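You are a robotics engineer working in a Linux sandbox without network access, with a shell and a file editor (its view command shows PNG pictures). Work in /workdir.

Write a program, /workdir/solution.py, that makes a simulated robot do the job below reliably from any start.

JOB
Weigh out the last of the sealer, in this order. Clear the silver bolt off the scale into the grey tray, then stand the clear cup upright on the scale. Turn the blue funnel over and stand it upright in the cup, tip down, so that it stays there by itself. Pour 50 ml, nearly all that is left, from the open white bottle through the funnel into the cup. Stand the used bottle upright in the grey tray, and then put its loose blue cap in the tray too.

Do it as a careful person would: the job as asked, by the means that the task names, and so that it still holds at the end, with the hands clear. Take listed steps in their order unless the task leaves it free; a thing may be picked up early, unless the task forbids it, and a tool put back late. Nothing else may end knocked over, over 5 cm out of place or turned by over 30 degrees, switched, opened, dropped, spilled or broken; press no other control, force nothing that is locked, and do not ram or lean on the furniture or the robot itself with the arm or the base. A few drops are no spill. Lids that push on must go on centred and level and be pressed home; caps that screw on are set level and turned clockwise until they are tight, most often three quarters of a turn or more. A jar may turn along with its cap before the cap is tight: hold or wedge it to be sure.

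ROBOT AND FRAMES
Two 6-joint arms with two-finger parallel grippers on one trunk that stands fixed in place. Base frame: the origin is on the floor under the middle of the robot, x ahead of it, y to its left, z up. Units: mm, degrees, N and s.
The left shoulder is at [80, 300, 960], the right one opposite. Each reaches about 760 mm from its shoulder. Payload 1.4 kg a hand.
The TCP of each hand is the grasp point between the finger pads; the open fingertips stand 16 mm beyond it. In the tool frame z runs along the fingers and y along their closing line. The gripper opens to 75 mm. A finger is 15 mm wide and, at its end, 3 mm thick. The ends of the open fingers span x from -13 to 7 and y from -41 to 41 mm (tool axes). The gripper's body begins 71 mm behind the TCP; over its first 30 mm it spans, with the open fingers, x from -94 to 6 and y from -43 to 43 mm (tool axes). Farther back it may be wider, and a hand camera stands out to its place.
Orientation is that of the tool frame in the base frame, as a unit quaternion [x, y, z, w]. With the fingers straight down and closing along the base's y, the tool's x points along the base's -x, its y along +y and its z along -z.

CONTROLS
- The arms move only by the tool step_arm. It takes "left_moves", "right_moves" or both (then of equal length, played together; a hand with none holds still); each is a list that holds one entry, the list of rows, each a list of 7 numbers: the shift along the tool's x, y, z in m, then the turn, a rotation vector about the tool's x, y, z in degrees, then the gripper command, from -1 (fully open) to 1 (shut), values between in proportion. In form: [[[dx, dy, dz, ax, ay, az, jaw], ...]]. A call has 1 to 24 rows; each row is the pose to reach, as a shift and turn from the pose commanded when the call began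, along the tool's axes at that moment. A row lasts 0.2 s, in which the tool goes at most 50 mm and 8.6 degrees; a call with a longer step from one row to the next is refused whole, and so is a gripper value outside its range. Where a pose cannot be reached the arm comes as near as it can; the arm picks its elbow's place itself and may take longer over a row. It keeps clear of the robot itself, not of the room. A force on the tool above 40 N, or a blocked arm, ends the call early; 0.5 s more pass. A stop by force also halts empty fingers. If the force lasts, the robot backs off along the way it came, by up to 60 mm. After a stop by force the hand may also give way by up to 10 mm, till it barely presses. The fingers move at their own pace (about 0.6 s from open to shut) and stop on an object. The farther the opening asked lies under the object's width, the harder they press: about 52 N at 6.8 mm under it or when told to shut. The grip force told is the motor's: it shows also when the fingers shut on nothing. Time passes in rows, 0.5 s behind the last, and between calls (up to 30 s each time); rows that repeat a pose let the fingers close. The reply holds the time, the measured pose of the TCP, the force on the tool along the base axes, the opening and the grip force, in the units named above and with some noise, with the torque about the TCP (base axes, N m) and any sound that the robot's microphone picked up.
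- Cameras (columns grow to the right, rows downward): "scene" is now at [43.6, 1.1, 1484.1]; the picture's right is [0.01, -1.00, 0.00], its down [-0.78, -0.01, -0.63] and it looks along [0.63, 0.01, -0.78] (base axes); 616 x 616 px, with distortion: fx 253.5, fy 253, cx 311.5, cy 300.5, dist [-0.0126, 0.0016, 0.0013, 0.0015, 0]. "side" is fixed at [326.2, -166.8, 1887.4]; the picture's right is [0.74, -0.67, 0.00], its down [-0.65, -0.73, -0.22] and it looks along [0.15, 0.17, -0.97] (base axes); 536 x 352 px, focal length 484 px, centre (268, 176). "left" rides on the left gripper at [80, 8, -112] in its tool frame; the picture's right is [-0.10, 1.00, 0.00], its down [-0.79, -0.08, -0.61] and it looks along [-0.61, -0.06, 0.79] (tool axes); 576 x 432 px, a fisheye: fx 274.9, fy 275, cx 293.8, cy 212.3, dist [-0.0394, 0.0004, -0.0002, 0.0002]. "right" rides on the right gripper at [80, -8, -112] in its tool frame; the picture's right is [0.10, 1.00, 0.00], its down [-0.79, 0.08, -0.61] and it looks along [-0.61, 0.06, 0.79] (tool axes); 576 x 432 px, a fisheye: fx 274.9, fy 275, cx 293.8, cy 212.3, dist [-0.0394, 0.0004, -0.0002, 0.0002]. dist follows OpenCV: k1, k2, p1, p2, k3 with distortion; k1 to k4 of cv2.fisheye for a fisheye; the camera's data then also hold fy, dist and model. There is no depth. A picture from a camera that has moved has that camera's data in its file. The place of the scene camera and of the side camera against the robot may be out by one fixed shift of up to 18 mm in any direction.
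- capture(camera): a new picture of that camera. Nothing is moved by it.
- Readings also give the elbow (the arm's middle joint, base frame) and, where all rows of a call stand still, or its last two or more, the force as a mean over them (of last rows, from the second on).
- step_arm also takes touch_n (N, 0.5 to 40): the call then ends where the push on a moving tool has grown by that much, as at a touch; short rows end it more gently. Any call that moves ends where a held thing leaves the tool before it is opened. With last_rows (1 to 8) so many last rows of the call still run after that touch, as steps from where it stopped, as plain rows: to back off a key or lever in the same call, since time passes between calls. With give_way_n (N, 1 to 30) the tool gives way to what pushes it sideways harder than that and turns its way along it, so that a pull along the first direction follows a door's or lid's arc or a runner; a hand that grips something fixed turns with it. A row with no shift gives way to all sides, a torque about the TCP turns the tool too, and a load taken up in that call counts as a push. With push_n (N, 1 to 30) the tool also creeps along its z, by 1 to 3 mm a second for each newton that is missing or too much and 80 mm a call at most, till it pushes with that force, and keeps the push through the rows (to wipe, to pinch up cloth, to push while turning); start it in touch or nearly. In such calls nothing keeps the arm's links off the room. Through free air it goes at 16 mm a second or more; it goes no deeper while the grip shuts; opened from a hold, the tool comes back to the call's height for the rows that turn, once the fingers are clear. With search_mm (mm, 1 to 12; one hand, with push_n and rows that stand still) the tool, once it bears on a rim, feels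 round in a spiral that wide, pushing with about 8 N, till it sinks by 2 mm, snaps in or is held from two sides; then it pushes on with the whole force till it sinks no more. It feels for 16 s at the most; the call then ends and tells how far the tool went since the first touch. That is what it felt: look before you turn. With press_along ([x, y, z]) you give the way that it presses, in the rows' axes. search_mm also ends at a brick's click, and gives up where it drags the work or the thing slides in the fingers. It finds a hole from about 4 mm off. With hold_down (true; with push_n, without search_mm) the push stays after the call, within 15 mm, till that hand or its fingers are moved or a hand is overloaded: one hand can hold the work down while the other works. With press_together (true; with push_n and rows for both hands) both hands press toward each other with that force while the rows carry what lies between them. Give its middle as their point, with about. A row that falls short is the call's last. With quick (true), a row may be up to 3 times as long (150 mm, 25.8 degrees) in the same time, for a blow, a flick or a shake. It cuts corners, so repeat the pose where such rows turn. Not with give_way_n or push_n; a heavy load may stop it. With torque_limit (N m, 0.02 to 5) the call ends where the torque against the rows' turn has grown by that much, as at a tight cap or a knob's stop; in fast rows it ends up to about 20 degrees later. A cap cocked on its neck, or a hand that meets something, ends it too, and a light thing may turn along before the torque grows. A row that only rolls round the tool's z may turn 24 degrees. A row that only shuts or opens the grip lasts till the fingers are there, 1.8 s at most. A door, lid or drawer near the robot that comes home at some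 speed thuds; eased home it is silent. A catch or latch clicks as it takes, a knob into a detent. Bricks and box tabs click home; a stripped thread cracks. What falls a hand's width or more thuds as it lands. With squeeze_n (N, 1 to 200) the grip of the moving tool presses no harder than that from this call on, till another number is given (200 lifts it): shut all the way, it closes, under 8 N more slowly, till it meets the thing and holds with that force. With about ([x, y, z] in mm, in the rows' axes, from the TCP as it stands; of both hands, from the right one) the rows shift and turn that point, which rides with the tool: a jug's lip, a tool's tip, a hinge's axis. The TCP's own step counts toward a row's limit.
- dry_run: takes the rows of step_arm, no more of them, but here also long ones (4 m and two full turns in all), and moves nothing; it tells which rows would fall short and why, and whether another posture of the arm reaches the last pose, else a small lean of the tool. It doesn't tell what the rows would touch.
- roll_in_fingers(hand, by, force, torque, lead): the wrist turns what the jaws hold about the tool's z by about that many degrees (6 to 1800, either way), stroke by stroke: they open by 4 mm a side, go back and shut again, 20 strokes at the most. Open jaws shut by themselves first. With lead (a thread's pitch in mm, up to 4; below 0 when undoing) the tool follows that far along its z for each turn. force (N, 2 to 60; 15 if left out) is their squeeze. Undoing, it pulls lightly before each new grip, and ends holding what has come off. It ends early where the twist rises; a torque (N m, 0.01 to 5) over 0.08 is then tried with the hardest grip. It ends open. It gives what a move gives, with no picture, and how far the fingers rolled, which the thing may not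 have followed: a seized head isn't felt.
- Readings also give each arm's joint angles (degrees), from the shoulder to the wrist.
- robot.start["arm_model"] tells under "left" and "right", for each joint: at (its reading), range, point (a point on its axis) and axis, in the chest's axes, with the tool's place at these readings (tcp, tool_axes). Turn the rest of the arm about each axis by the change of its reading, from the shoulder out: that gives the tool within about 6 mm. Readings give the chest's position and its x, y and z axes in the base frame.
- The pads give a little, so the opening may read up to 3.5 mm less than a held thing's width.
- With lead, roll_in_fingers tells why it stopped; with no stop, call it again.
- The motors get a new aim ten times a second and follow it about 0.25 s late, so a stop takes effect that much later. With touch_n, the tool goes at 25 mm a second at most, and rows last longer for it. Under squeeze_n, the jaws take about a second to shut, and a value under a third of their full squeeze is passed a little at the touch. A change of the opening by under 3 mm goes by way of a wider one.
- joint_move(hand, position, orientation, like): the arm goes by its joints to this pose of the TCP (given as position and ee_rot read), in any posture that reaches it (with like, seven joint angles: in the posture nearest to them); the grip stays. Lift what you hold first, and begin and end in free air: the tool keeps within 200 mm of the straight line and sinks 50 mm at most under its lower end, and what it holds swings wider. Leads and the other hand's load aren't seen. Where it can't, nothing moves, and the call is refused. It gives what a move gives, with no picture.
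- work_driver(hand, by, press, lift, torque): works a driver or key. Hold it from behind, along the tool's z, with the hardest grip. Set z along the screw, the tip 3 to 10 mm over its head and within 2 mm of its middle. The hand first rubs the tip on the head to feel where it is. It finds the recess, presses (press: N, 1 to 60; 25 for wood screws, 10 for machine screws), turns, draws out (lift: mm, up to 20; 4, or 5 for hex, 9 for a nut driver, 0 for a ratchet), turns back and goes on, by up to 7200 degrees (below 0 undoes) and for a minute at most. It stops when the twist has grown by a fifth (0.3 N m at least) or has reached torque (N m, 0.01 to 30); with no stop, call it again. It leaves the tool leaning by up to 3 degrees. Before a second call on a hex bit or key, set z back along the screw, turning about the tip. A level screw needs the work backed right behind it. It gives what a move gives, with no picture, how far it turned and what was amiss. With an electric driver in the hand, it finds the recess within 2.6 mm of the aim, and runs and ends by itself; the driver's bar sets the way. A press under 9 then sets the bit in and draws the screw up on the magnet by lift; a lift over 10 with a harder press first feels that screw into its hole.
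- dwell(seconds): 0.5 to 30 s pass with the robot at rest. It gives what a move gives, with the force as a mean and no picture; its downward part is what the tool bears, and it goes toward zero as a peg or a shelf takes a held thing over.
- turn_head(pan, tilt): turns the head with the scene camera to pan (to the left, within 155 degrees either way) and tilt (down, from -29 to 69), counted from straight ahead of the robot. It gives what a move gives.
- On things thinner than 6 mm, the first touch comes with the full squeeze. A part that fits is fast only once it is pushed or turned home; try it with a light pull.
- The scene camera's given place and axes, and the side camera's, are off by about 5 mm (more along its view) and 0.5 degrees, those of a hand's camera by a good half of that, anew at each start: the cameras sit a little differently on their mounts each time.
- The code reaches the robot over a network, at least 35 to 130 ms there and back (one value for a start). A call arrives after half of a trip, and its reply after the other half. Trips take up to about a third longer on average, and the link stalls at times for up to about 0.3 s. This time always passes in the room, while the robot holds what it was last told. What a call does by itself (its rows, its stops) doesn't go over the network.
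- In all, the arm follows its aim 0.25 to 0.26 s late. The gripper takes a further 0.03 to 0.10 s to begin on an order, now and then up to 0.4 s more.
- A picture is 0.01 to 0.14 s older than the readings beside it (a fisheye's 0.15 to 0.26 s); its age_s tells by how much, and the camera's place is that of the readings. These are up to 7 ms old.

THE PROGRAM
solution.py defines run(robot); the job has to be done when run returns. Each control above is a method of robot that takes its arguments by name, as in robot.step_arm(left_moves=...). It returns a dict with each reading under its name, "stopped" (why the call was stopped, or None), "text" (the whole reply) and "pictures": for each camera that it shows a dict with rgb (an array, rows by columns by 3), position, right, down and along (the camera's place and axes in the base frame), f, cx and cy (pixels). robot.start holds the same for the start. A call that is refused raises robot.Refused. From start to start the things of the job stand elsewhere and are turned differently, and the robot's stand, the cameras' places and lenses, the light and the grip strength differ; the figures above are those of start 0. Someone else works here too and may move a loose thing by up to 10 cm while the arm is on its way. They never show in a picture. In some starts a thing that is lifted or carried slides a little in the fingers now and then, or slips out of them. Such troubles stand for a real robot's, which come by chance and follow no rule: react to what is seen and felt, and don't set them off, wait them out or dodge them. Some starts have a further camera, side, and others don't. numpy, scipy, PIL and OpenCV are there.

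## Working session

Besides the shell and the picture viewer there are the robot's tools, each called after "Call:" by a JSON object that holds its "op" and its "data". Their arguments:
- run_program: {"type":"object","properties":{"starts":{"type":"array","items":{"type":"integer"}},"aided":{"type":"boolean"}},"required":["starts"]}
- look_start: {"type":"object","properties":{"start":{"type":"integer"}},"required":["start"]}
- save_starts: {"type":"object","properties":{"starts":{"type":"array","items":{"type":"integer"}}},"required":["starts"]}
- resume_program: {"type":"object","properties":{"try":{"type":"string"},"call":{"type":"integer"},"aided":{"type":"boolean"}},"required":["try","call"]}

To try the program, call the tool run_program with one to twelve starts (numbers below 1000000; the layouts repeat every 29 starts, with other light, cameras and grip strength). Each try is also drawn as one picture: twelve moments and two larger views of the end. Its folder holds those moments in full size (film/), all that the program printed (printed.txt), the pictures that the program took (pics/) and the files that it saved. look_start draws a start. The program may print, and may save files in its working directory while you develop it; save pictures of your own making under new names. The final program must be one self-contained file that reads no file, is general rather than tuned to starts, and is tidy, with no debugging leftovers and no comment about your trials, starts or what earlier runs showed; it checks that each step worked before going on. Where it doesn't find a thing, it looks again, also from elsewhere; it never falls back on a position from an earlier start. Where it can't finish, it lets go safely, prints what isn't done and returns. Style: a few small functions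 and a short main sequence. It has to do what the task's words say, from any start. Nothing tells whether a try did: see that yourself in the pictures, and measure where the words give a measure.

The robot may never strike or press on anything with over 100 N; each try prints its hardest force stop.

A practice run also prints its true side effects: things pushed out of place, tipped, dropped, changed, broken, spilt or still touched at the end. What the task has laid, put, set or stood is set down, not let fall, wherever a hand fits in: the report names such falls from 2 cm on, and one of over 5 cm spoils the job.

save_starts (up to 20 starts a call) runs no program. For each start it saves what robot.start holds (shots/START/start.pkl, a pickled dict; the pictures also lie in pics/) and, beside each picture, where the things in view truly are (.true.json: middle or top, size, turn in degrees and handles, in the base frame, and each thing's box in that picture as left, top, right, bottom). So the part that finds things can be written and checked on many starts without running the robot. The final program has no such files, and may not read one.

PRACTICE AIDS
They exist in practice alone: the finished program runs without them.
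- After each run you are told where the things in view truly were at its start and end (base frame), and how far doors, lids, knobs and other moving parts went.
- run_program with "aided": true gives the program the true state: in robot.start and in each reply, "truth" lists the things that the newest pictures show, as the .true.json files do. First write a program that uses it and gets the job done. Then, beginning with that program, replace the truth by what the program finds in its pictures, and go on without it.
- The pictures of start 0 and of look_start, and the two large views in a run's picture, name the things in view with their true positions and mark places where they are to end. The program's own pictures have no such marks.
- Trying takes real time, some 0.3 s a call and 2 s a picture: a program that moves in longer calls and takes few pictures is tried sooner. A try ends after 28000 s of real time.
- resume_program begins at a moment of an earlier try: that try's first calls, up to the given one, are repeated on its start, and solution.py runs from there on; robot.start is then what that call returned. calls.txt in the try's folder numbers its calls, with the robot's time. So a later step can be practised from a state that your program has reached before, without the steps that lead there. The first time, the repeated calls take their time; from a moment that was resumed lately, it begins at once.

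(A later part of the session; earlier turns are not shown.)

```bash
cd /workdir/dev; ls; wc -l p*.py; cat p6_task.py
```

```text
Ts4.pkl
a.png
b1.py
b2.py
bb.py
bd.py
bs
build.py
bv1.py
bz.py
c1.py
c2.py
c3.py
c4.py
d_log.py
ds
dsl.py
dz.py
e1.py
e2.py
e3.pkl
e3.py
ed.py
ev.py
f1.py
fo.py
fv.py
geo.py
hb.py
j1.py
j2.py
j3.py
j4.py
j5.py
k1.py
k2.py
kin.py
m2.py
m3.py
m4.py
m5.py
m6.py
m7.py
masks.pkl
mk.sh
mkb.py
mkds.py
mock.py
o1
o2
old1
old2
old3
ov.py
p1_geometry.py
p2_things.py
p3_vision.py
p4_arm.py
p5_look.py
p6_task.py
patches.pkl
pr.py
pv.py
pz.py
q.py
r1.py
r2.py
r3.py
r4.py
r5.py
r6.py
r7.py
r8.py
rb.py
rect6.pkl
rp.py
s1.py
s2.py
s3.py
s4.py
sl.py
t1.py
t2.py
t3.py
tr.py
tx.py
v0.py
view.py
views.pkl
w1.py
w2.py
w3.py
w4.py
w5.py
w6.py
w7.py
w8.py
w9.py
x1.py
x_body.py
x_collect.py
x_pour.py
x_spill.py
xbase.py
y1.py
y2.py
y3.py
  130 p1_geometry.py
  152 p2_things.py
  266 p3_vision.py
  217 p4_arm.py
  179 p5_look.py
  425 p6_task.py
   15 pr.py
   11 pv.py
   12 pz.py
 1407 total

# ---------------------------------------------------------------- picking and placing

TOP_MERIT = 250


def backed(T, mm):
    return T @ pose((0, 0, -mm))


def merit(arm, T, gap, load=None, ignore=(), ways=()):
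    """How good a tool pose is for reach and for room, with the shifts that lead to it; below 0 it will not do."""
    poses = [T] + [moved(T, way) for way in ways]
    reach, room = min(arm.slack(T) - 2, *map(arm.slack, poses)), 19
    for P in poses:
        if min(reach, room) >= 0:
            room = min(room, arm.room(P, gap, load, ignore, landing=True) - 1)
    return -1 if min(reach, room) < 0 else TOP_MERIT - 2 * max(12 - reach, 0) - (19 - room) ** 3 / 70


def best(options, what):
    """The option with the highest merit among (merit, option)."""
    value, option = max(options, key=lambda x: x[0], default=(-1, None))
    if value < 0:
        raise Trouble(f"no room or no reach {what}")
    return option


Grip = namedtuple("Grip", "cost T skew opening widths standoff")
# For things that stand: heights and pitches of the hand, best first; opening; range of held widths; length of the approach.
HOLDS = {cup: ([(48, pitch) for pitch in (55, 50, 60, 45, 65, 40)], 75, (52, 70), 65),
         funnel: ([(98, pitch) for pitch in (40, 45, 35, 50, 30)], 45, (7, 18), 60),
         cap: ([(18, pitch) for pitch in (66, 74, 58, 82, 50)], 60, (27, 36), 45),
         bottle: ([(95, 17), (105, 14), (105, 22), (88, 21), (105, 27), (78, 26)], 75, (58, 69), 65)}
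SQUEEZE = {bolt: 35, cup: 20, funnel: 35, bottle: 35, cap: 25}


def grips(arm, thing):
    """Ways to take a thing at rest. The bolt is taken end to end or by its shank, which turns square to fingers set askew."""
    x, y, _ = place = middle(thing)
    floor = floor_at(place)
    if thing is bolt:
        along, pitches = bearing(thing.T[:3, 2]), range(42, 80, 6)
        over = pose((x, y, floor + 14.5), turn("z", along))
        return [Grip(abs(pitch - 60) / 5 + 12, over @ pose(axes=aim(side, pitch)), 0, 75, (50, 62), 45)
                for side, pitch in product((90, -90), pitches)] + [
                Grip(abs(pitch - 60) / 5 + abs(skew) + abs(at) / 3, over @ pose((at, 0, 0), aim(side + skew, pitch)), skew,
                     36 + abs(skew) / 4, (5, 21), 45)
                for (side, at), pitch, skew in product(((0, -5), (0, -12), (180, 2), (180, 12)), pitches, range(-30, 31, 15))]
    holds, *rest = HOLDS[thing]
    return [Grip(2 * rank + abs(swing) / 10, pose((x, y, floor + height), aim(arm.heading(place) + swing, pitch)), 0, *rest)
            for rank, (height, pitch) in enumerate(holds) for swing in range(-60, 61, 15)]


def hold(thing, T, skew):
    """Pose of the tool in the frame of a thing, once the fingers have closed at T."""
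    return inv(thing.T) @ moved(T, 0, -UP * skew)


def laid(thing, grip, place, yaw, nod=0):
    """Pose in which a thing touches down, with the hand steeper by nod; a funnel held by its rim goes on its side."""
    T = resting(thing, place, yaw) @ grip @ pose(axes=turn("y", nod)) @ inv(grip)
    if thing is funnel and grip[2, 3] < 40:
        T = T @ pose((-50, 0, 0), turn("y", 113) @ turn("z", 180 - bearing(grip[:3, 3])))
    return moved(T, UP * (floor_at(place) - put(T, thing.skin)[:, 2].min()))


def landing(arm, thing, grip, width, spots):
    """The best (merit, pose of the thing) for putting a thing held by grip down at one of spots, each (cost, place)."""
    heading, gap = bearing((laid(thing, grip, spots[0][1], 0) @ grip)[:3, 2]), release_gap(width)
    options = [(cost + abs(swing) / 10 + nod / 4, laid(thing, grip, place, arm.heading(place) + swing - heading, nod))
               for cost, place in spots for swing in range(-75, 76, 15) for nod in ((0, 8, 16) if thing is bolt else (0,))]
    found = (-1, thing.T)
    for cost, P in sorted(((cost + crowding(thing, P), P) for cost, P in options), key=lambda x: x[0]):
        T = P @ grip
        value = TOP_MERIT
        if value - cost > found[0]:
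            value = merit(arm, T, gap, (thing, grip), ways=[UP * 30, UP * 60])
        if value - cost > found[0]:
            value = min(value, merit(arm, backed(T, 55), gap, ignore=[thing], ways=[25 * T[:3, 2]]))
            found = max(found, (value - cost, P), key=lambda x: x[0])
    return found


def rate_grips(arm, thing, spots=None):
    """The grips that will do for a thing, as (merit, grip), given that it is then to be put down at one of spots."""
    options = sorted(((merit(arm, g.T, g.opening, ignore=[thing], ways=[-g.standoff * g.T[:3, 2]]) - g.cost, g)
                      for g in grips(arm, thing)), key=lambda x: x[0])
    kinds = {(round(g.T[2, 2], 2), g.widths): (value, g) for value, g in options if value >= 0}
    if not spots:
        return list(kinds.values())
    ends = [(value, landing(arm, thing, hold(thing, g.T, g.skew), np.mean(g.widths), spots(arm, thing))[0], g) for value, g in kinds.values()]
    return [((value + end) / 2, g) for value, end, g in ends if end >= 0]


def release_gap(width):
    return min(width + 12, 75)


def pick(bench, arm, thing, spots=None):
    """Take a thing, looking again and again on the way in case it is no longer where it was."""
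    for _ in range(5):
        grip = best(rate_grips(arm, thing, spots), f"for the {arm.side} hand to move the {thing.name}")
        arm.opening, before, place, axis = grip.opening, backed(grip.T, grip.standoff), middle(thing), thing.T[:3, 2]
        for move, T in ((arm.travel, moved(before, UP * max(80, .7 * thing.height))), (arm.glide, before), (arm.glide, backed(grip.T, 6))):
            move(moved(T, middle(thing) - place))
            bench.look(arm, thing)
            if size(middle(thing) - place) > 12 or size(np.cross(axis, thing.T[:3, 2])) > .25:
                break
        else:
            arm.settle(moved(grip.T, middle(thing) - place))
            arm.close_on(thing, grip.widths, SQUEEZE[thing])
            arm.grip = hold(thing, arm.T, grip.skew)
            arm.glide(moved(arm.target, UP * 30), 10)
            return
    raise Trouble(f"the {thing.name} keeps moving")


def set_down(bench, arm, spots, *watched):
    """Put what the hand holds down at the best of its spots, let go, draw back and see that it is there."""
    thing = arm.held
    for looks in range(4):
        T = best([landing(arm, thing, arm.grip, arm.gap, spots(arm, thing))], f"to put the {thing.name} down") @ arm.grip
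        above = moved(T, UP * 60)
        if looks and (size(between(arm.T, above)) < (15, 10)).all():
            break
        arm.travel(above)
        bench.look(arm, *watched)
    arm.glide(above)
    arm.settle(moved(T, UP * 10), 2)
    arm.glide(moved(T, -UP), 5)
    arm.open(release_gap(arm.gap))
    thing.T = resting(thing, middle(thing), bearing(thing.T[:3, 2 if thing is bolt else 0]))
    arm.glide(backed(arm.target, 55))
    arm.glide(moved(arm.target, UP * 40))
    bench.look(arm, thing)


TRAY_GRID = np.array(list(product(range(-65, 66, 13), range(-39, 40, 13), [0])))
TRAY_PLAN = {}


def rehearse(arm, thing, places):
    """Imagine a thing put down at the best of these places in the tray, and tell the merit of that."""
    holds = [arm.grip] if arm.held is thing else {round(g.T[2, 2], 2): hold(thing, g.T, 0) for g in grips(arm, thing)}.values()
    spots = [(0, put(tray.T, place)) for place in places]
    value, thing.T = max((landing(arm, thing, hold, 2 * thing.radius(10), spots) for hold in holds), key=lambda x: x[0])
    return value


def share_tray(arm):
    """Plan the places in the tray that leave most room to put down the bottle and, beside it, the cap."""
    was, top = (bottle.T, cap.T), 0
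    for place in product((-50, 50, -38, 38, -13, 13), (-24, 24), [0]):
        value = rehearse(arm, bottle, [place])
        if value >= 0 and value + TOP_MERIT > top + 3:
            value += rehearse(arm, cap, [p for p in TRAY_GRID if size(p - place) > 80 and not (p % 26).any()])
            if value > top:
                top = value
                TRAY_PLAN.update({thing: put(inv(tray.T), thing.T[:3, 3]) for thing in (bottle, cap)})
        bottle.T, cap.T = was


def crowding(thing, T):
    """How much the bolt at T would be in the way of the things that go into the tray after it."""
    gaps = [size((put(T, thing.skin) - put(tray.T, place))[:, :2]).min() for place in TRAY_PLAN.values() if thing is bolt]
    return sum(min(max(52 - gap, 0) ** 2 / 5, 80) for gap in gaps)


def tray_spots(arm, thing):
    weight = 1 if thing is bottle else .1
    return [(weight * size(place - TRAY_PLAN.get(thing, place)), put(tray.T, place)) for place in TRAY_GRID]


def pan_spots(arm, thing):
    """The middle of the pan, drawn toward the right arm: for the cup where it is far to pour, for the bolt to be in reach."""
    place = put(scale.T, (0, 18, 0))
    way = (min(arm.base, arm.other.base, key=lambda base: base[1]) - place) * (1, 1, 0)
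    return [(0, place + way / size(way) * (62 if thing is bolt else np.clip((size(way) - 590) / 3, 0, 30)))]


def bench_spots(arm, thing):
    """Places on the bare bench, the better the nearer they are to the front of the scale."""
    places = [np.array([x, y, BENCH]) for x in range(340, 620, 30) for y in range(-320, 321, 40)]
    return [(size(place - put(scale.T, (0, -170, 0))) / 8, place) for place in places
            if not any(on_top(box, place, -50) for box in (scale, tray, *KEEP_OUT))]


def prospect(arm, thing, spots):
    return max([-1] + [value for value, _ in rate_grips(arm, thing, spots)])


def take(bench, arm, thing, spots=None):
    """Get a thing into a hand; where that hand is cramped or cannot reach it, it is first put in a better place."""
    if not bench.holder(thing):
        direct = prospect(arm, thing, spots)
        relay = pan_spots if thing is bolt and on_top(scale, middle(bolt)) else bench_spots
        for helper in (arm, arm.other):
            if direct + 35 < TOP_MERIT and direct + 35 < prospect(helper, thing, relay):
                pick(bench, helper, thing, relay)
                set_down(bench, helper, relay)
                bench.park()
                break
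        pick(bench, arm, thing, spots)
    return bench.holder(thing)


# ---------------------------------------------------------------- the steps of the job

def stow(bench, thing):
    set_down(bench, take(bench, bench.right, thing, tray_spots), tray_spots, tray)


def clear_bolt(bench):
    share_tray(bench.right)
    stow(bench, bolt)


def stow_bottle(bench):
    share_tray(bench.right)
    stow(bench, bottle)


def stow_cap(bench):
    stow(bench, cap)


def stand_cup(bench):
    set_down(bench, take(bench, bench.left, cup, pan_spots), pan_spots, scale)


PINCH = pose((51, 0, 11), turn("y", -32) @ turn("z", -90) @ turn("y", -38))


def pass_funnel(bench):
    """The left hand, holding the spout, turns the funnel's mouth to the right hand, which pinches the rim."""
    left, right = bench.arms
    offers = [pose((470, 90, 990), aim(-105, -170, spin)) @ pose(-UP * 50) @ left.grip for spin in range(0, 360, 10)]
    left.travel(max(offers, key=left.slack))
    bench.look(left)
    pinch = max((pose(axes=turn("z", a)) @ PINCH for a in range(40, 321, 10)), key=lambda P: right.slack(funnel.T @ P))
    right.opening = 36
    right.travel(backed(funnel.T @ pinch, 60))
    for standoff in (40, 0):
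        bench.look(right)
        right.settle(backed(funnel.T @ pinch, standoff), 2)
    right.close_on(funnel, (2, 12), SQUEEZE[funnel])
    left.open(45)
    left.glide(backed(left.target, 60))
    bench.look(right)
    bench.park()


def over_cup(arm, yaw, height):
    """Tool pose with the funnel's tip this high over its seat. Higher up it leans toward the hand, to spare the arm's reach."""
    across = turn("z", bearing((seated(yaw) @ arm.grip)[:3, 2]))[:, 1]
    spout = moved(seated(yaw) @ pose(UP * funnel.height), UP * height, -across * max(height - 15, 0) / 6)
    return spout @ pose(-UP * funnel.height) @ arm.grip


def seat_funnel(bench):
    """Stand the funnel on its tip in the middle of the cup."""
    arm = bench.right
    yaw = best([(min(merit(arm, over_cup(arm, yaw, height), 50, ignore=[funnel]) for height in (0, 45, 95))
                 + arm.slack(over_cup(arm, yaw, 0)) / 10, yaw) for yaw in range(0, 360, 5)], "to put the funnel in the cup")
    arm.travel(over_cup(arm, yaw, 95))
    for height, within in ((80, 3), (15, 2.5), (5, 1)):
        bench.look(arm, cup)
        arm.settle(over_cup(arm, yaw, height), within)
    arm.glide(over_cup(arm, yaw, 0), 3)
    arm.open(16)
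    arm.open(50)
    arm.glide(backed(arm.target, 50), 8)
    funnel.lost = True


def stand_funnel(bench):
    if take(bench, bench.left, funnel) is bench.left:
        pass_funnel(bench)
    seat_funnel(bench)


def tip(axes, by):
    """A bottle's axes after tipping it further by so many degrees."""
    return Rotation.from_rotvec(turn("z", bearing(axes[:, 2]))[:, 1] * by, degrees=True).as_matrix() @ axes


def pouring(arm, axes, height):
    """Tool pose that holds the bottle with these axes and its mouth this high over the funnel's."""
    return pose(funnel.T[:3, 3] + UP * height, axes) @ pose(-UP * (bottle.height + 8)) @ arm.grip


def stream_room(arm, T):
    """How far the stream passes from a hand that holds the bottle at T."""
    hand = put(T, np.vstack(hand_parts(arm.gap)[:3])) - put(T @ inv(arm.grip), UP * bottle.height)
    return size(hand[hand[:, 2] < -8, :2]).min(initial=99)


def plan_pour(arm):
    """The axes of the level bottle, and the least height of its mouth, that leave the arm free to tip it and dry."""
    options = []
    for swing, spin in product(range(40, 161, 10), range(-110, -19, 10)):
        level = aim(arm.heading(middle(funnel)) + swing, 0, spin - bearing(arm.grip[:3, 2]))
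        for height in range(45, 105, 5):
            poses = [pouring(arm, tip(level, by), height + lift) for by, lift in ((19, 0), (10, 0), (0, 0), (-20, 30))]
            reach, dry = min(map(arm.slack, poses)), min(stream_room(arm, T) for T in poses[:2])
            if reach > 1 and dry > 15 and min(arm.room(T, arm.gap, (bottle, arm.grip)) for T in poses) > 19:
                options.append((100 - height + 2 * min(reach, 10) + 2 * min(dry, 30), (level, height)))
                break
    return best(options, "to pour")


def reading_places(arm):
    """Poses from which a free hand's camera sees the scale's display."""
    poses = [pose(put(scale.T, (*DISPLAY, 205)) - turn("z", heading)[:, 0] * away, aim(heading, 62))
             for away in (150, 190, 230) for heading in (-65, -85, -45)]
    return [T for T in poses if arm.slack(T) > 3 and arm.room(T, arm.gap) > 25]


def read_scale(bench):
    """What the scale shows; where that is not legible, the free hand looks from other places."""
    for T in reading_places(bench.left) + [bench.rest_pose(bench.left)]:
        for arm in bench.arms:
            grams = read_display(bench.look(arm))
            if grams is not None:
                return grams
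        bench.left.travel(T)
    raise Trouble("the scale's display is not legible")


def weigh(bench, enough=np.inf):
    """Watch the scale till it stands still, or shows enough."""
    readings = [read_scale(bench)]
    while readings[-1] < enough and readings[-3:].count(readings[-1]) < 3 and len(readings) < 15:
        bench.left.wait(.6)
        readings.append(read_scale(bench))
    return readings[-1]


def pour(bench):
    """Tip the bottle in ever smaller steps till the scale has gained the dose."""
    arm = take(bench, bench.right, bottle, tray_spots)
    bench.look(arm)
    level, height = plan_pour(arm)
    print("pour", bearing(level[:, 2]) - arm.heading(middle(funnel)), height, stream_room(arm, pouring(arm, tip(level, 10), height)), min(arm.slack(pouring(arm, tip(level, by), height)) for by in (0, 19)))
    arm.travel(pouring(arm, tip(level, -20), height + 30))
    bench.look(arm, cup, funnel)
    try:
        for lift in (20, 0):
            arm.settle(pouring(arm, tip(level, -3), height + lift), 5)
        for T in reading_places(bench.left)[:1]:
            bench.left.travel(T)
        grams = weigh(bench)
        bench.tare = grams if bench.tare is None else bench.tare
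        for _ in range(25):
            missing = bench.tare + DOSE - grams
            if missing <= 1 or tilt(bottle.T) > 122:
                break
            arm.grams = GRAMS[bottle] - DOSE + missing
            bench.look(arm)
            arm.settle(pouring(arm, tip((arm.target @ inv(arm.grip))[:3, :3], np.clip(missing / 6, 1, 3)), height), 7)
            grams = max(grams, weigh(bench, bench.tare + DOSE))
    finally:
        arm.follow([arm.target, pouring(arm, tip(level, -2), height + 15), pouring(arm, tip(level, -20), height + 30)], 15)
    bench.poured = weigh(bench) - bench.tare
    print("poured", bench.poured)


DOSE = 50


def to_do(bench):
    """The steps that are not done, in their order, going by what was last seen: (words, thing, step)."""
    def placed(thing, box):
        return not (thing.lost or box.lost or bench.holder(thing)) and rests(thing, box)

    steps = [("clear the bolt into the tray", bolt, clear_bolt, placed(bolt, tray)),
             ("stand the cup on the scale", cup, stand_cup, placed(cup, scale) and tilt(cup.T) < 10),
             ("stand the funnel in the cup", funnel, stand_funnel, placed(funnel, scale) and tilt(funnel.T) > 158),
             (f"pour {DOSE} ml", bottle, pour, bench.poured >= DOSE - 2),
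             ("stand the bottle in the tray", bottle, stow_bottle, placed(bottle, tray) and tilt(bottle.T) < 10),
             ("put the cap in the tray", cap, stow_cap, placed(cap, tray))]
    return [step[:3] for step in steps if not step[3]]


def attempt(bench, step, tries=1):
    """Do a step and tell whether it went through; after a mishap, free the empty hands and lift both clear."""
    for _ in range(tries):
        try:
            step(bench)
            return True
        except (Trouble, bench.robot.Refused) as trouble:
            print("Trouble:", trouble)
        for arm in bench.arms:
            for move in (arm.view, arm.draw_back):
                with suppress(Trouble, bench.robot.Refused):
                    move()
    return False


def free_hands(bench, keep=None):
    for arm in bench.arms:
        if arm.held not in (None, keep):
            set_down(bench, arm, bench_spots)
    bench.park()


def work(bench):
    """Look the bench over and do the first step that is not done, till none is left or one keeps failing."""
    bench.survey()
    while to_do(bench) and bench.begun.count(to_do(bench)[0]) < 5:
        bench.begun.append(to_do(bench)[0])
        _, thing, step = bench.begun[-1]
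        free_hands(bench, keep=thing)
        attempt(bench, step)
        bench.survey()


def run(robot):
    bench = Bench(robot)
    if attempt(bench, Bench.wake, 2):
        attempt(bench, work, 3)
        attempt(bench, free_hands, 2)
    for words, _, _ in to_do(bench):
        print("Not done:", words)
```

```bash
cd /workdir/dev; cat p4_arm.py p5_look.py; cat mock.py; cat build.py
```

```text
# ---------------------------------------------------------------- an arm

class Arm:
    """Poses given to it are true ones. They differ from its readings by a bias, which its camera keeps track of:
    the offsets of the six joints, then the shift and the spin of the shoulder."""

    def __init__(self, robot, side):
        self.robot, self.side, self.other = robot, side, None
        self.base = np.add(robot.start["chest position"], [*robot.start["arm_model"][side]["point"][0][:2], 0])
        self.held, self.grip, self.width, self.grams, self.opening = None, None, 0.0, 0, 75.0
        self.bias, self.shoulder = np.zeros(12), pose(self.base)
        self.doubt = np.diag([1, 1, 1.5, 3, 3, 3, 14, 14, 8, .5, .5, .1]) ** 2
        self.note(robot.start)
        self.rest_here()
        self.seen_at = self.q
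        self.mount = inv(self.reading) @ View(robot.start["pictures"][side]).T

    def posed(self, q, bias):
        return moved(pose(self.base), bias[6:9], bias[9:]) @ forward(q + bias[:6])[0]

    def joints(self, T):
        return inverse(inv(self.shoulder) @ T, LIMITS[0, 2] + self.bias[2] - .1) - self.bias[:6]

    @property
    def target(self):
        return self.posed(self.goal, self.bias)

    def rest_here(self):
        self.told, self.goal, self.trim = self.reading, self.q, np.zeros(6)

    def note(self, reply):
        self.reading = pose(reply[self.side + "_position"], Rotation.from_quat(reply[self.side + "_ee_rot"]).as_matrix())
        self.q, self.gap = inverse(pose(-self.base) @ self.reading), reply[self.side + "_finger_gap"]
        if self.side + " hand" in (reply.get("stopped") or ""):
            self.rest_here()
        self.update()

    def wait(self, seconds):
        reply = self.robot.dwell(seconds=seconds)
        self.note(reply)
        self.other.note(reply)

    def update(self):
        self.T = self.posed(self.q, self.bias)
        self.cloud = cKDTree(np.vstack(self.parts(self.T, self.gap)))
        if self.held:
            self.held.T = self.T @ inv(self.grip)

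    def sway(self):
        """How the pose of the camera changes with each part of the bias."""
        return np.array([np.r_[between(self.T @ self.mount, self.posed(self.q, self.bias + e) @ self.mount)] for e in np.eye(12) / 10]).T * 10

    def learn(self, view, left_over):
        """Correct the bias by the pose that was found for the camera, with the covariance left_over."""
        for _ in range(3):
            H = self.sway()
            gain = self.doubt @ H.T @ np.linalg.inv(H @ self.doubt @ H.T)
            self.bias = self.bias + gain @ np.r_[between(self.T @ self.mount, view.T)]
            self.shoulder = moved(pose(self.base), self.bias[6:9], self.bias[9:])
            self.update()
        self.doubt = self.doubt - gain @ (H @ self.doubt @ H.T - left_over) @ gain.T

    def heading(self, place):
        return bearing(place - self.base)

    def slack(self, T):
        """Degrees that the joints have to spare at T."""
        q = self.joints(T)
        return min((q - LIMITS[0]).min(), (LIMITS[1] - q).min())

    def parts(self, T, gap):
        """The hand's parts, the wrist and the forearm at T, each as points."""
        wrist, elbow = put(self.shoulder, forward(self.joints(T) + self.bias[:6])[1:])
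        ball = np.vstack([np.eye(3), -np.eye(3)]) * 44
        links = [np.vstack([p + ball for p in np.linspace(wrist, end, n)]) for end, n in ((put(T, -WRIST_TO_TCP), 2), (elbow, 6))]
        return [put(T, part) for part in hand_parts(gap)] + links

    def room(self, T, gap, load=None, ignore=(), landing=False):
        """Least distance from the arm at T, with its load (thing, grip), to anything else."""
        parts = self.parts(T, gap)
        low = np.vstack(parts[:2] + ([put(T @ inv(load[1]), load[0].skin)] if load else []))
        points = np.vstack([low] + parts[2:])
        leeway = 20 * landing * (np.arange(len(points)) < len(low))
        x, y, z = self.base + put(forward(self.joints(T))[0], (85, 0, -120))
        from_trunk = min(max(x - 180, abs(y) - 168, z - 875), max(x - 146, z - 970))
        room = min((points[:, 2] - BENCH + leeway).min(), from_trunk, 60)
        button.T = scale.T @ pose((*BUTTON, 0))
        for thing in {*known(), *KEEP_OUT, button} - {*ignore, load and load[0]}:
            room = min(room, (thing.distance(points) + leeway * (thing is scale)).min() - 3 * (thing.height > 60))
        if self.other not in ignore:
            room = min(room, self.other.cloud.query(points, distance_upper_bound=110)[0].min() - 50)
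        return room

    def commands(self, poses):
        """What to command for poses: each joint is led by its friction in the way that it goes, and by its sag."""
        qs = [self.joints(T).clip(*LIMITS) for T in poses]
        for q, step in zip(qs, np.gradient(qs, axis=0) if qs[1:] else [0]):
            lack = (FRICTION - np.sign(step) * self.trim).clip(0, FRICTION)
            self.goal, self.trim = q, self.trim + np.clip(3 * step, -lack, lack)
            lift = np.array([forward(q + e)[0][2, 3] for e in np.eye(6)]) - forward(q)[0][2, 3]
            sag = SOFTNESS * lift * (self.grams if self.held else 0)
            yield pose(self.base) @ forward((q + self.trim + sag).clip(*LIMITS))[0]

    def play(self, poses, **options):
        """Go through poses, one a row."""
        for first in range(0, len(poses), 24):
            commands = list(self.commands(poses[first:first + 24]))
            steps = [between(np.eye(4), inv(self.told) @ T) for T in commands]
            rows = [np.r_[shift / 1000, spin, 1 - self.opening / 37.5].tolist() for shift, spin in steps]
            reply = self.robot.step_arm(**{self.side + "_moves": [rows]}, **options)
            self.note(reply)
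            self.told = commands[-1]
            short = (size(between(self.reading, self.told)) > (12, 4)).any()
            if reply["stopped"] or "out of reach" in reply["text"]:
                self.rest_here()
                if reply["stopped"] or short:
                    raise Trouble(f"the {self.side} arm stopped: {reply['stopped'] or 'out of reach'}")
            self.check_grip()

    def check_grip(self):
        if self.held and self.gap < .5 * self.width:
            thing, self.held = self.held, None
            thing.T, thing.lost = resting(thing, middle(thing), 0), True
            raise Trouble(f"the {thing.name} slipped out of the {self.side} hand")

    def follow(self, poses, speed):
        """Go along closely spaced poses at up to speed mm a row, easing in and out."""
        steps = [between(a, b) for a, b in zip(poses, poses[1:])]
        run = np.cumsum([0] + [max(size(shift) / speed, size(spin) / min(6.5, speed / 3), 1e-6) for shift, spin in steps])
        pace = np.minimum(np.arange(1, run[-1] + 3) / 3, 1)
        pace = np.cumsum(np.minimum(pace, pace[::-1]))
        at = np.interp(pace / pace[-1] * run[-1], run, np.arange(len(run))).clip(0, len(steps) - 1e-6)
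        self.play([moved(poses[int(k)], *(k % 1) * np.array(steps[int(k)])) for k in at])

    def glide(self, T, speed=15):
        self.follow([self.target, T], speed)

    def settle(self, T, within=1.5):
        """Go to T and take up the sag and friction of the joints."""
        self.glide(T)
        for _ in range(4):
            if size(between(self.T, T)[0]) < within:
                return
            miss = self.joints(T) - self.q
            lead = np.maximum(np.sign(miss) * (self.trim + miss), .6 * FRICTION).clip(0, 2.5)
            self.trim = np.where(abs(miss) > .08, np.sign(miss) * lead, self.trim)
            self.play([T])

    def route(self, T, ignore):
        """The lowest clear way to T, straight in the joints between a rise and a descent."""
        load, ends = self.held and (self.held, self.grip), [self.target, T]
        ways, rooms = [], [self.room(E, self.gap, load, ignore) for E in ends]
        for level in np.arange(0, 320, 30) + min(E[2, 3] for E in ends):
            raised = [moved(E, UP * max(0, level - E[2, 3])) for E in ends]
            qs = [self.joints(E).clip(*LIMITS) for E in (ends[0], *raised, T)]
            way = [self.posed(q, self.bias) for a, b in zip(qs, qs[1:])
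                   for q in np.linspace(a, b, int(abs(a - b).max() / 2.5) + 2)[1:]]
            wanted = [min(25, *(room - 3 + size(between(W, E)[0]) / 5 for E, room in zip(ends, rooms))) for W in way]
            tight = min(self.room(W, self.gap, load, ignore) - room for W, room in zip(way, wanted))
            ways.append((tight, [ends[0], *way]))
            if tight >= 0:
                break
        tight, way = max(ways, key=lambda x: x[0])
        if tight < -15:
            raise Trouble(f"no clear way for the {self.side} arm")
        return way

    def travel(self, T, ignore=()):
        way = self.route(T, ignore)
        self.trim = self.trim.clip(-FRICTION, FRICTION)
        self.follow(way, 25 if self.held else 33)

    def open(self, opening):
        self.held, self.opening = None, opening
        self.play([self.target])

    def draw_back(self):
        """Lift the hand clear; an empty one first opens and backs off."""
        if not self.held:
            self.open(min(max(self.opening, self.gap + 25), 75))
        if self.T[2, 3] < 1050:
            T = moved(self.T if self.held else backed(self.T, 45), UP * 10)
            self.follow([self.target, T, moved(T, UP * 50)], 10)

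    def close_on(self, thing, widths, squeeze):
        """Grip a thing, which has to leave an opening within widths."""
        self.opening = 0.0
        self.play([self.target], squeeze_n=squeeze)
        self.wait(.5)
        if not widths[0] <= self.gap <= widths[1]:
            thing.lost = thing is not self.other.held
            raise Trouble(f"the {self.side} hand missed the {thing.name}")
        self.held, self.grip, self.width, self.grams = thing, inv(thing.T) @ self.T, self.gap, GRAMS.get(thing, 0)

    def view(self):
        """A picture from its camera. The bias has grown less certain with the way that the joints have gone."""
        self.wait(.5)
        self.check_grip()
        view = View(self.robot.capture(camera=self.side)["pictures"][self.side])
        way, self.seen_at = min(.15 + abs(self.q - self.seen_at).max() / 60, 1), self.q
        self.doubt = self.doubt + np.diag(np.repeat([.2, .5, 2, 0], 3) * way) ** 2
        view.T, view.doubt = self.T @ self.mount, self.sway() @ self.doubt @ self.sway().T
        return view

    def calibrate(self, view):
        """Find how the camera sits on the hand, from the open fingers in its picture."""
        open_fingers.T = self.T
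        adjust([view], [open_fingers], {view: spread(2, .3)}, (5, 4, 3, 2, 1.5, 1.5))
        self.mount = inv(self.T) @ view.T

    def unveil(self, view):
        """Leave the two arms out of this hand's picture."""
        for part in self.parts(self.T, self.gap)[:4] + self.other.parts(self.other.T, self.other.gap):
            view.cover(view.open, part)
        return view


# ---------------------------------------------------------------- keeping track of the things

SURE = {scale: .55, tray: .48, funnel: .45, bottle: .42, cap: .55, cup: .5, bolt: .32}
WHOLE_BENCH = list(product(range(300, 800, 100), range(-500, 500, 100)))
# Where an empty hand waits and looks on from: ahead, to its own side, height, and its turn toward the middle.
LOOKOUTS = [(340, 330, 1090, 30), (420, 210, 1100, 20), (330, 400, 1060, 55)]


def seated(yaw, lean=0, toward=0):
    """Pose of the funnel on its tip in the cup. From a lean of 7.5 degrees on, its cone rests on the rim."""
    tip = cup.T[:3, 3] + UP * (3.5 + lean / 10) - turn("z", toward)[:, 0] * max(lean - 7.5, 0) * 1.8
    return pose(tip, turn("z", toward) @ turn("y", lean) @ turn("z", yaw - toward) @ turn("x", 180)) @ pose(-UP * funnel.height)


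def haunts(thing):
    """Places to look for a thing afresh: the bolt on the scale, the rest all over."""
    return put(scale.T, square(40, 80)) if thing is bolt else WHOLE_BENCH


def whereabouts(thing):
    """Places around where a thing last was."""
    return haunts(thing) if thing.T is None else middle(thing) + square(100, 100)


def locate(thing, views, places):
    """Leave a thing at its likeliest pose at rest near any of places, and tell how well that is borne out."""
    if thing is bolt:
        return fit_bolt(views, [place[:2] + shift[:2] for place in np.array(places) for shift in square(25, 50)])
    if thing is funnel and thing.T is not None and tilt(thing.T) > 150 and on_top(scale, middle(thing)):
        poses = [seated(bearing(thing.T[:3, 0]), lean, toward) for lean in (1, 8, 13, 18) for toward in range(0, 360, 20)]
        fit = best_fit(views, thing, [T for view in views for T in scan(view, thing, poses, square(6, 3))[:2]], spread((5, 5, 1), 4))
        if fit > .8 * SURE[thing]:
            return fit
    yaws = {scale: range(-138, -40, 8), tray: np.arange(0, 180, 7.5), funnel: range(0, 360, 20)}
    poses = [resting(thing, place, yaw) for place in places for yaw in yaws.get(thing, [0])]
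    found = [T for view in views[:1 if len(places) > 30 else 3] for T in scan(view, thing, poses, square(49, 7) if thing in yaws else square(48, 4))]
    return best_fit(views, thing, [resting(thing, T[:3, 3], bearing(T[:3, 0])) for T in found])


def search(thing, views, places):
    """Look for a thing near any of places; it stays as it was unless it is clearly seen. Tell whether it is."""
    was, load = thing.T, [x for x in known() if thing in (scale, tray) and thing.T is not None and rests(x, thing)]
    fit = locate(thing, views, places)
    expected = thing is bolt and rests(bolt, scale) if was is None else size(middle(thing) - put(was, UP * thing.height / 2)) < 15
    if fit < SURE[thing] * (.7 if expected else 1):
        thing.T = was
        return False
    if thing is tray and was is not None and thing.T[:3, 0] @ was[:3, 0] < 0:
        thing.T = moved(thing.T, 0, UP * 180)
    for x in load if load and size(between(was, thing.T)[0]) > 15 else ():
        x.T = thing.T @ inv(was) @ x.T
    thing.lost = False
    return True


def in_doubt(thing, views):
    """Whether pictures show the place of a thing without bearing it out well."""
    fit, shown = support(views, thing)
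    return shown > .3 and fit < SURE[thing]


class Bench:
    """The robot with its two arms and its cameras."""

    def __init__(self, robot):
        self.robot, self.left, self.right = robot, Arm(robot, "left"), Arm(robot, "right")
        self.left.other, self.right.other = self.right, self.left
        self.arms, self.head = (self.left, self.right), None
        self.tare, self.poured, self.begun = None, 0, []

    def rest_pose(self, arm, lookout=LOOKOUTS[0]):
        (x, y, z, inward), side = lookout, np.sign(arm.base[1])
        return pose((x, y * side, z), aim(-inward * side, 58))

    def park(self, lookout=LOOKOUTS[0]):
        for arm in self.arms:
            if not arm.held and size(between(arm.T, self.rest_pose(arm, lookout))[0]) > 45:
                arm.travel(self.rest_pose(arm, lookout))
                arm.open(75)

    def holder(self, thing):
        return next((arm for arm in self.arms if arm.held is thing), None)

    def landmarks(self):
        return [thing for thing in known() if not (thing.lost or thing is bolt or self.holder(thing))]

    def overview(self):
        view = View(self.robot.capture(camera="scene")["pictures"]["scene"])
        view.T = view.T if self.head is None else self.head
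        for arm in self.arms:
            for part in arm.parts(arm.T, arm.gap):
                view.cover(view.open, part)
        return view

    def wake(self):
        """Raise the hands, find everything, and bring the three cameras into agreement."""
        for arm in self.arms:
            rest = self.rest_pose(arm)
            arm.follow([arm.T, moved(arm.T, UP * 45, (0, -4, 0)), pose((*arm.T[:2, 3], 1060), aim(0, 65)), rest], 35)
        for pan, nod in ((0, 55), (20, 45), (-20, 62)):
            self.robot.turn_head(pan=pan, tilt=nod)
            top = self.overview()
            if search(scale, [top], WHOLE_BENCH):
                break
        else:
            raise Trouble("the scale was not found")
        for thing in (funnel, bottle, tray, cap, cup):
            search(thing, [top], WHOLE_BENCH)
        things, hands = self.landmarks(), [arm.view() for arm in self.arms]
        adjust([top], things, {top: spread(15, .6), **dict.fromkeys(things, 25 * SLIDING)}, (2, 1.5, 1, 1))
        for arm, view in zip(self.arms, hands):
            arm.calibrate(view)
            align(arm.unveil(view), things, view.doubt)
        doubts = adjust([top, *hands], things, {**dict.fromkeys([top, *hands], spread(8, 1)), **dict.fromkeys(things, SLIDING),
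                                                scale: spread(0, 0)})
        self.head = top.T
        for arm, view in zip(self.arms, hands):
            arm.learn(view, doubts[view])
        for box, offset in KEEP_OUT.items():
            box.T = pose(scale.T[:3, 3] + offset)
        for thing in (tray, bolt):
            search(thing, [top, *hands], whereabouts(thing))

    def survey(self):
        """Take the empty hands out of the way and look for what is not where it was, from more places if need be."""
        loose = [thing for thing in THINGS if not self.holder(thing)]
        for lookout in LOOKOUTS:
            self.park(lookout)
            views = [self.overview()]
            unsure = [thing for thing in loose if thing.lost or thing is not bolt and in_doubt(thing, views)]
            views += [self.look(arm) for arm in self.arms if unsure]
            for thing in unsure:
                if not search(thing, views, whereabouts(thing)) and thing.lost:
                    search(thing, views, WHOLE_BENCH if lookout is LOOKOUTS[-1] else haunts(thing))
            if not any(thing.lost for thing in loose):
                return
        raise Trouble("not found: " + ", ".join(thing.name for thing in loose if thing.lost))

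    def look(self, arm, *watched):
        """Correct the pose of a hand, of what is held and of the things it sees; the watched ones have to be there."""
        view = arm.unveil(arm.view())
        guess = view.T
        align(view, self.landmarks(), view.doubt)
        for thing in watched:
            self.keep_in_sight(thing, view)
        sound = [thing for thing in self.landmarks() if support([view], thing)[0] > .7 * SURE[thing]]
        free = {view: view.doubt, **{thing: SLIDING / (8 if thing in watched else 150) for thing in sound}}
        arm.learn(view, adjust([view], sound, free, (2.5, 2, 1.5, 1, 1), {view: guess})[view])
        for holder in self.arms:
            if holder.held:
                self.check_load(holder, view)
        return view

    def keep_in_sight(self, thing, view):
        """Follow a thing that someone may have moved."""
        if thing is bolt:
            sight = view.T[:3, 3] - middle(bolt)
            if rests(bolt, tray):
                search(bolt, [view], [middle(bolt)])
            elif sight[2] > .45 * size(sight):
                bolt.lost = not search(bolt, [view], whereabouts(bolt))
        elif in_doubt(thing, [view]):
            views = [self.overview(), view]
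            thing.lost = not search(thing, views, whereabouts(thing)) and support(views, thing)[0] < .7 * SURE[thing]
        if thing.lost:
            raise Trouble(f"the {thing.name} is out of sight")

    def check_load(self, arm, view):
        """See how a thing sits in the fingers, where it may have slid."""
        thing, fits = arm.held, []
        for doubt, reaches, cost in ((spread(3, 1.5), (3, 2, 1.5, 1), 0), (spread(25, 25), (12, 9, 6, 4, 3, 2, 1.5, 1), .06)):
            thing.T = arm.T @ inv(arm.grip)
            if thing in (funnel, bottle) and size(between(view.T, thing.T)[0]) < 300:
                adjust([view], [thing], {thing: doubt}, reaches)
            fits.append((support([view], thing)[0] - cost, thing.T))
        thing.T = max(fits, key=lambda x: x[0])[1]
        arm.grip = inv(thing.T) @ arm.T

import glob,sys,time
exec(compile(''.join(open(f).read() for f in sorted(glob.glob('p[0-9]_*.py'))),'sol','exec'))
from tr import *
np.set_printoptions(precision=0,suppress=True,linewidth=200)
NAMES={scale:'kitchen scale',tray:'scrap tray',funnel:'funnel',bottle:'laminate sealer bottle',cap:'lid',cup:'mixing cup',bolt:'bolt'}
def tpose(t):
    T=pose([*t["centre"][:2], t["foot_top_z"][0]], turn("z", t["yaw"])) @ pose([-10.5 * (t["name"] == "funnel"), 0, 0])
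    return T@pose((-29,0,8.5),turn('y',90)) if t['name']=='bolt' else T
class Mock:
    class Refused(Exception): pass
    def __init__(s,n):
        s.start=start(n); s.n=n; s.T={c:pose(s.start[c+'_position'],Rotation.from_quat(s.start[c+'_ee_rot']).as_matrix()) for c in ('left','right')}; s.gap={'left':75,'right':75}; s.calls=0; s.rows=0; s.minslack=99
    def reply(s):
        r={'stopped':None,'text':''}
        for c,T in s.T.items(): r.update({c+'_position':T[:3,3].copy(),c+'_ee_rot':Rotation.from_matrix(T[:3,:3]).as_quat(),c+'_finger_gap':s.gap[c]})
        return r
    def step_arm(s,left_moves=None,right_moves=None,**k):
        c='left' if left_moves else 'right'; rows=np.array((left_moves or right_moves)[0]); T0=P=s.T[c]; s.calls+=1; s.rows+=len(rows)
        for r in rows:
            T=T0@moved(np.eye(4),r[:3]*1000,r[3:6]); d,a=between(P,T); assert size(d)<50 and size(a)<8.6,(d,a); P=T
            arm=getattr(B[0],c); sl=arm.slack(T)
            if sl<-1: print('   slack',c,sl,T[:3,3])
            if arm.held is bottle and hasattr(s,'tilts'): s.tilts.append(tilt(T@inv(arm.grip)))
        s.T[c]=T; s.gap[c]=(1-r[6])*37.5 if r[6]<1 else s.gap[c]
        return s.reply()
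    def dwell(s,seconds): return s.reply()
    def turn_head(s,**k): return s.reply()
B=[None]
def wake(self):
    B[0]=self
    for arm in self.arms: arm.follow([arm.T, moved(arm.T, UP * 45, (0, -4, 0)), pose((*arm.T[:2, 3], 1060), aim(0, 65)), self.rest_pose(arm)], 35)
    tt=truth(self.robot.n)
    for t in THINGS: t.T,t.lost=tpose(tt[NAMES[t]]),False
    for box, offset in KEEP_OUT.items(): box.T = pose(scale.T[:3, 3] + offset)
Bench.wake=wake; Bench.look=lambda s,a,*w:None; search=lambda t,*a:not setattr(t,'lost',False); Bench.survey=lambda s:(s.park(),setattr(funnel,'lost',False)); Bench.overview=lambda s:None; Arm.view=lambda s:None
def look_(s,arm,*w):
    if s.right.held is not bottle: return
    v=View(arm.robot.start['pictures'][arm.side]); v.T=arm.T@arm.mount; v.side=arm.side; return arm.unveil(v)
Bench.look=look_
def read_display(v):
    digits.T=scale.T; e=v.T[:3,3]-put(scale.T,(*DISPLAY,18)); o=(in_sight(v,digits)[1],size(e),np.degrees(np.arcsin(e[2]/size(e))))
    g=int(42+np.interp(tilt(bottle.T),[94.5,98,101,104,107,116],[0,25,38,47,52,59])); ok=o[0]==1 and o[1]<480
    s=v.side[0].upper()+'%.1f/%.0f/%.0f'%o
    if (g>=92 or not ok and v.side=='left') and s not in OUT: OUT.append(s)
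    return g if ok else None
oc=Arm.close_on
def close_on(s,thing,widths,squeeze):
    s.robot.gap[s.side]=np.mean(widths); oc(s,thing,widths,squeeze); OUT.append(f'{s.side[0]}:{thing.name} p{tilt(s.T)-90:.0f} w{s.gap:.0f} r{s.room(s.T,s.gap,ignore=[thing],landing=True):.0f} s{s.slack(s.T):.0f}')
Arm.close_on=close_on
def why(arm,T,gap,ign,load=None):
    parts=arm.parts(T,gap); names='f1 f2 body wrist stalk cam link fore load'.split(); button.T = scale.T @ pose((*BUTTON, 0))
    if load: parts.append(put(load.T,load.skin))
    o=[(t.distance(p).min()+20*(t is scale and k%8<2),t.name,names[k]) for t in {*known(),*KEEP_OUT,button}-set(ign) for k,p in enumerate(parts)]
    return ','.join('%.0f %s-%s'%x for x in sorted(o)[:4] if x[0]<15)
oo=Arm.open
def open_(s,o):
    t=s.held; oo(s,o)
    if t: OUT.append(f'-> r{s.room(s.T,s.gap,ignore=[t],landing=True):.0f} s{s.slack(s.T):.0f}'+(str(put(inv(tray.T),middle(t))[:2]) +why(s,s.T,s.gap,[t],t) if on_top(tray,middle(t)) else '')+';')
Arm.open=open_
if __name__=='__main__':
  import builtins
  for n in eval(sys.argv[1]):
    OUT=[]; print=lambda *a:OUT.append(' '.join(str(round(x)) if isinstance(x,float) else str(x) for x in a)) if a[0]!='==' else None
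    m=Mock(n); t0=time.time()
    try: run(m)
    except Trouble as e: OUT.append('TROUBLE '+str(e))
    builtins.print(n,' '.join(OUT),m.calls,m.rows,'%.0fs'%(time.time()-t0),flush=True)
import sys,glob,base64
s=''.join(open(f).read() for f in sorted(glob.glob('/workdir/dev/p[0-9]_*.py')))
a=sys.argv[1:]
if a!=['final']:
    s+=open('/workdir/dev/d_log.py').read()
    if a:
        r,_,n=a[0].partition('.')
        st=open(glob.glob(f'/workdir/runs/{int(r):03d}_start{n or "*"}/state_{a[1]}.pkl')[0],'rb').read()
        import pickle; print('call',pickle.loads(st)['call'])
        steps=[x for x in a[2:] if not x.endswith('.py')] or a[1:2]
        for x in a[2:]:
            if x.endswith('.py'): s+=open(x).read()
        s+=f'\nRESUME = ({base64.b64encode(st)!r}, {steps!r})\n'
open('/workdir/solution.py','w').write(s)
```

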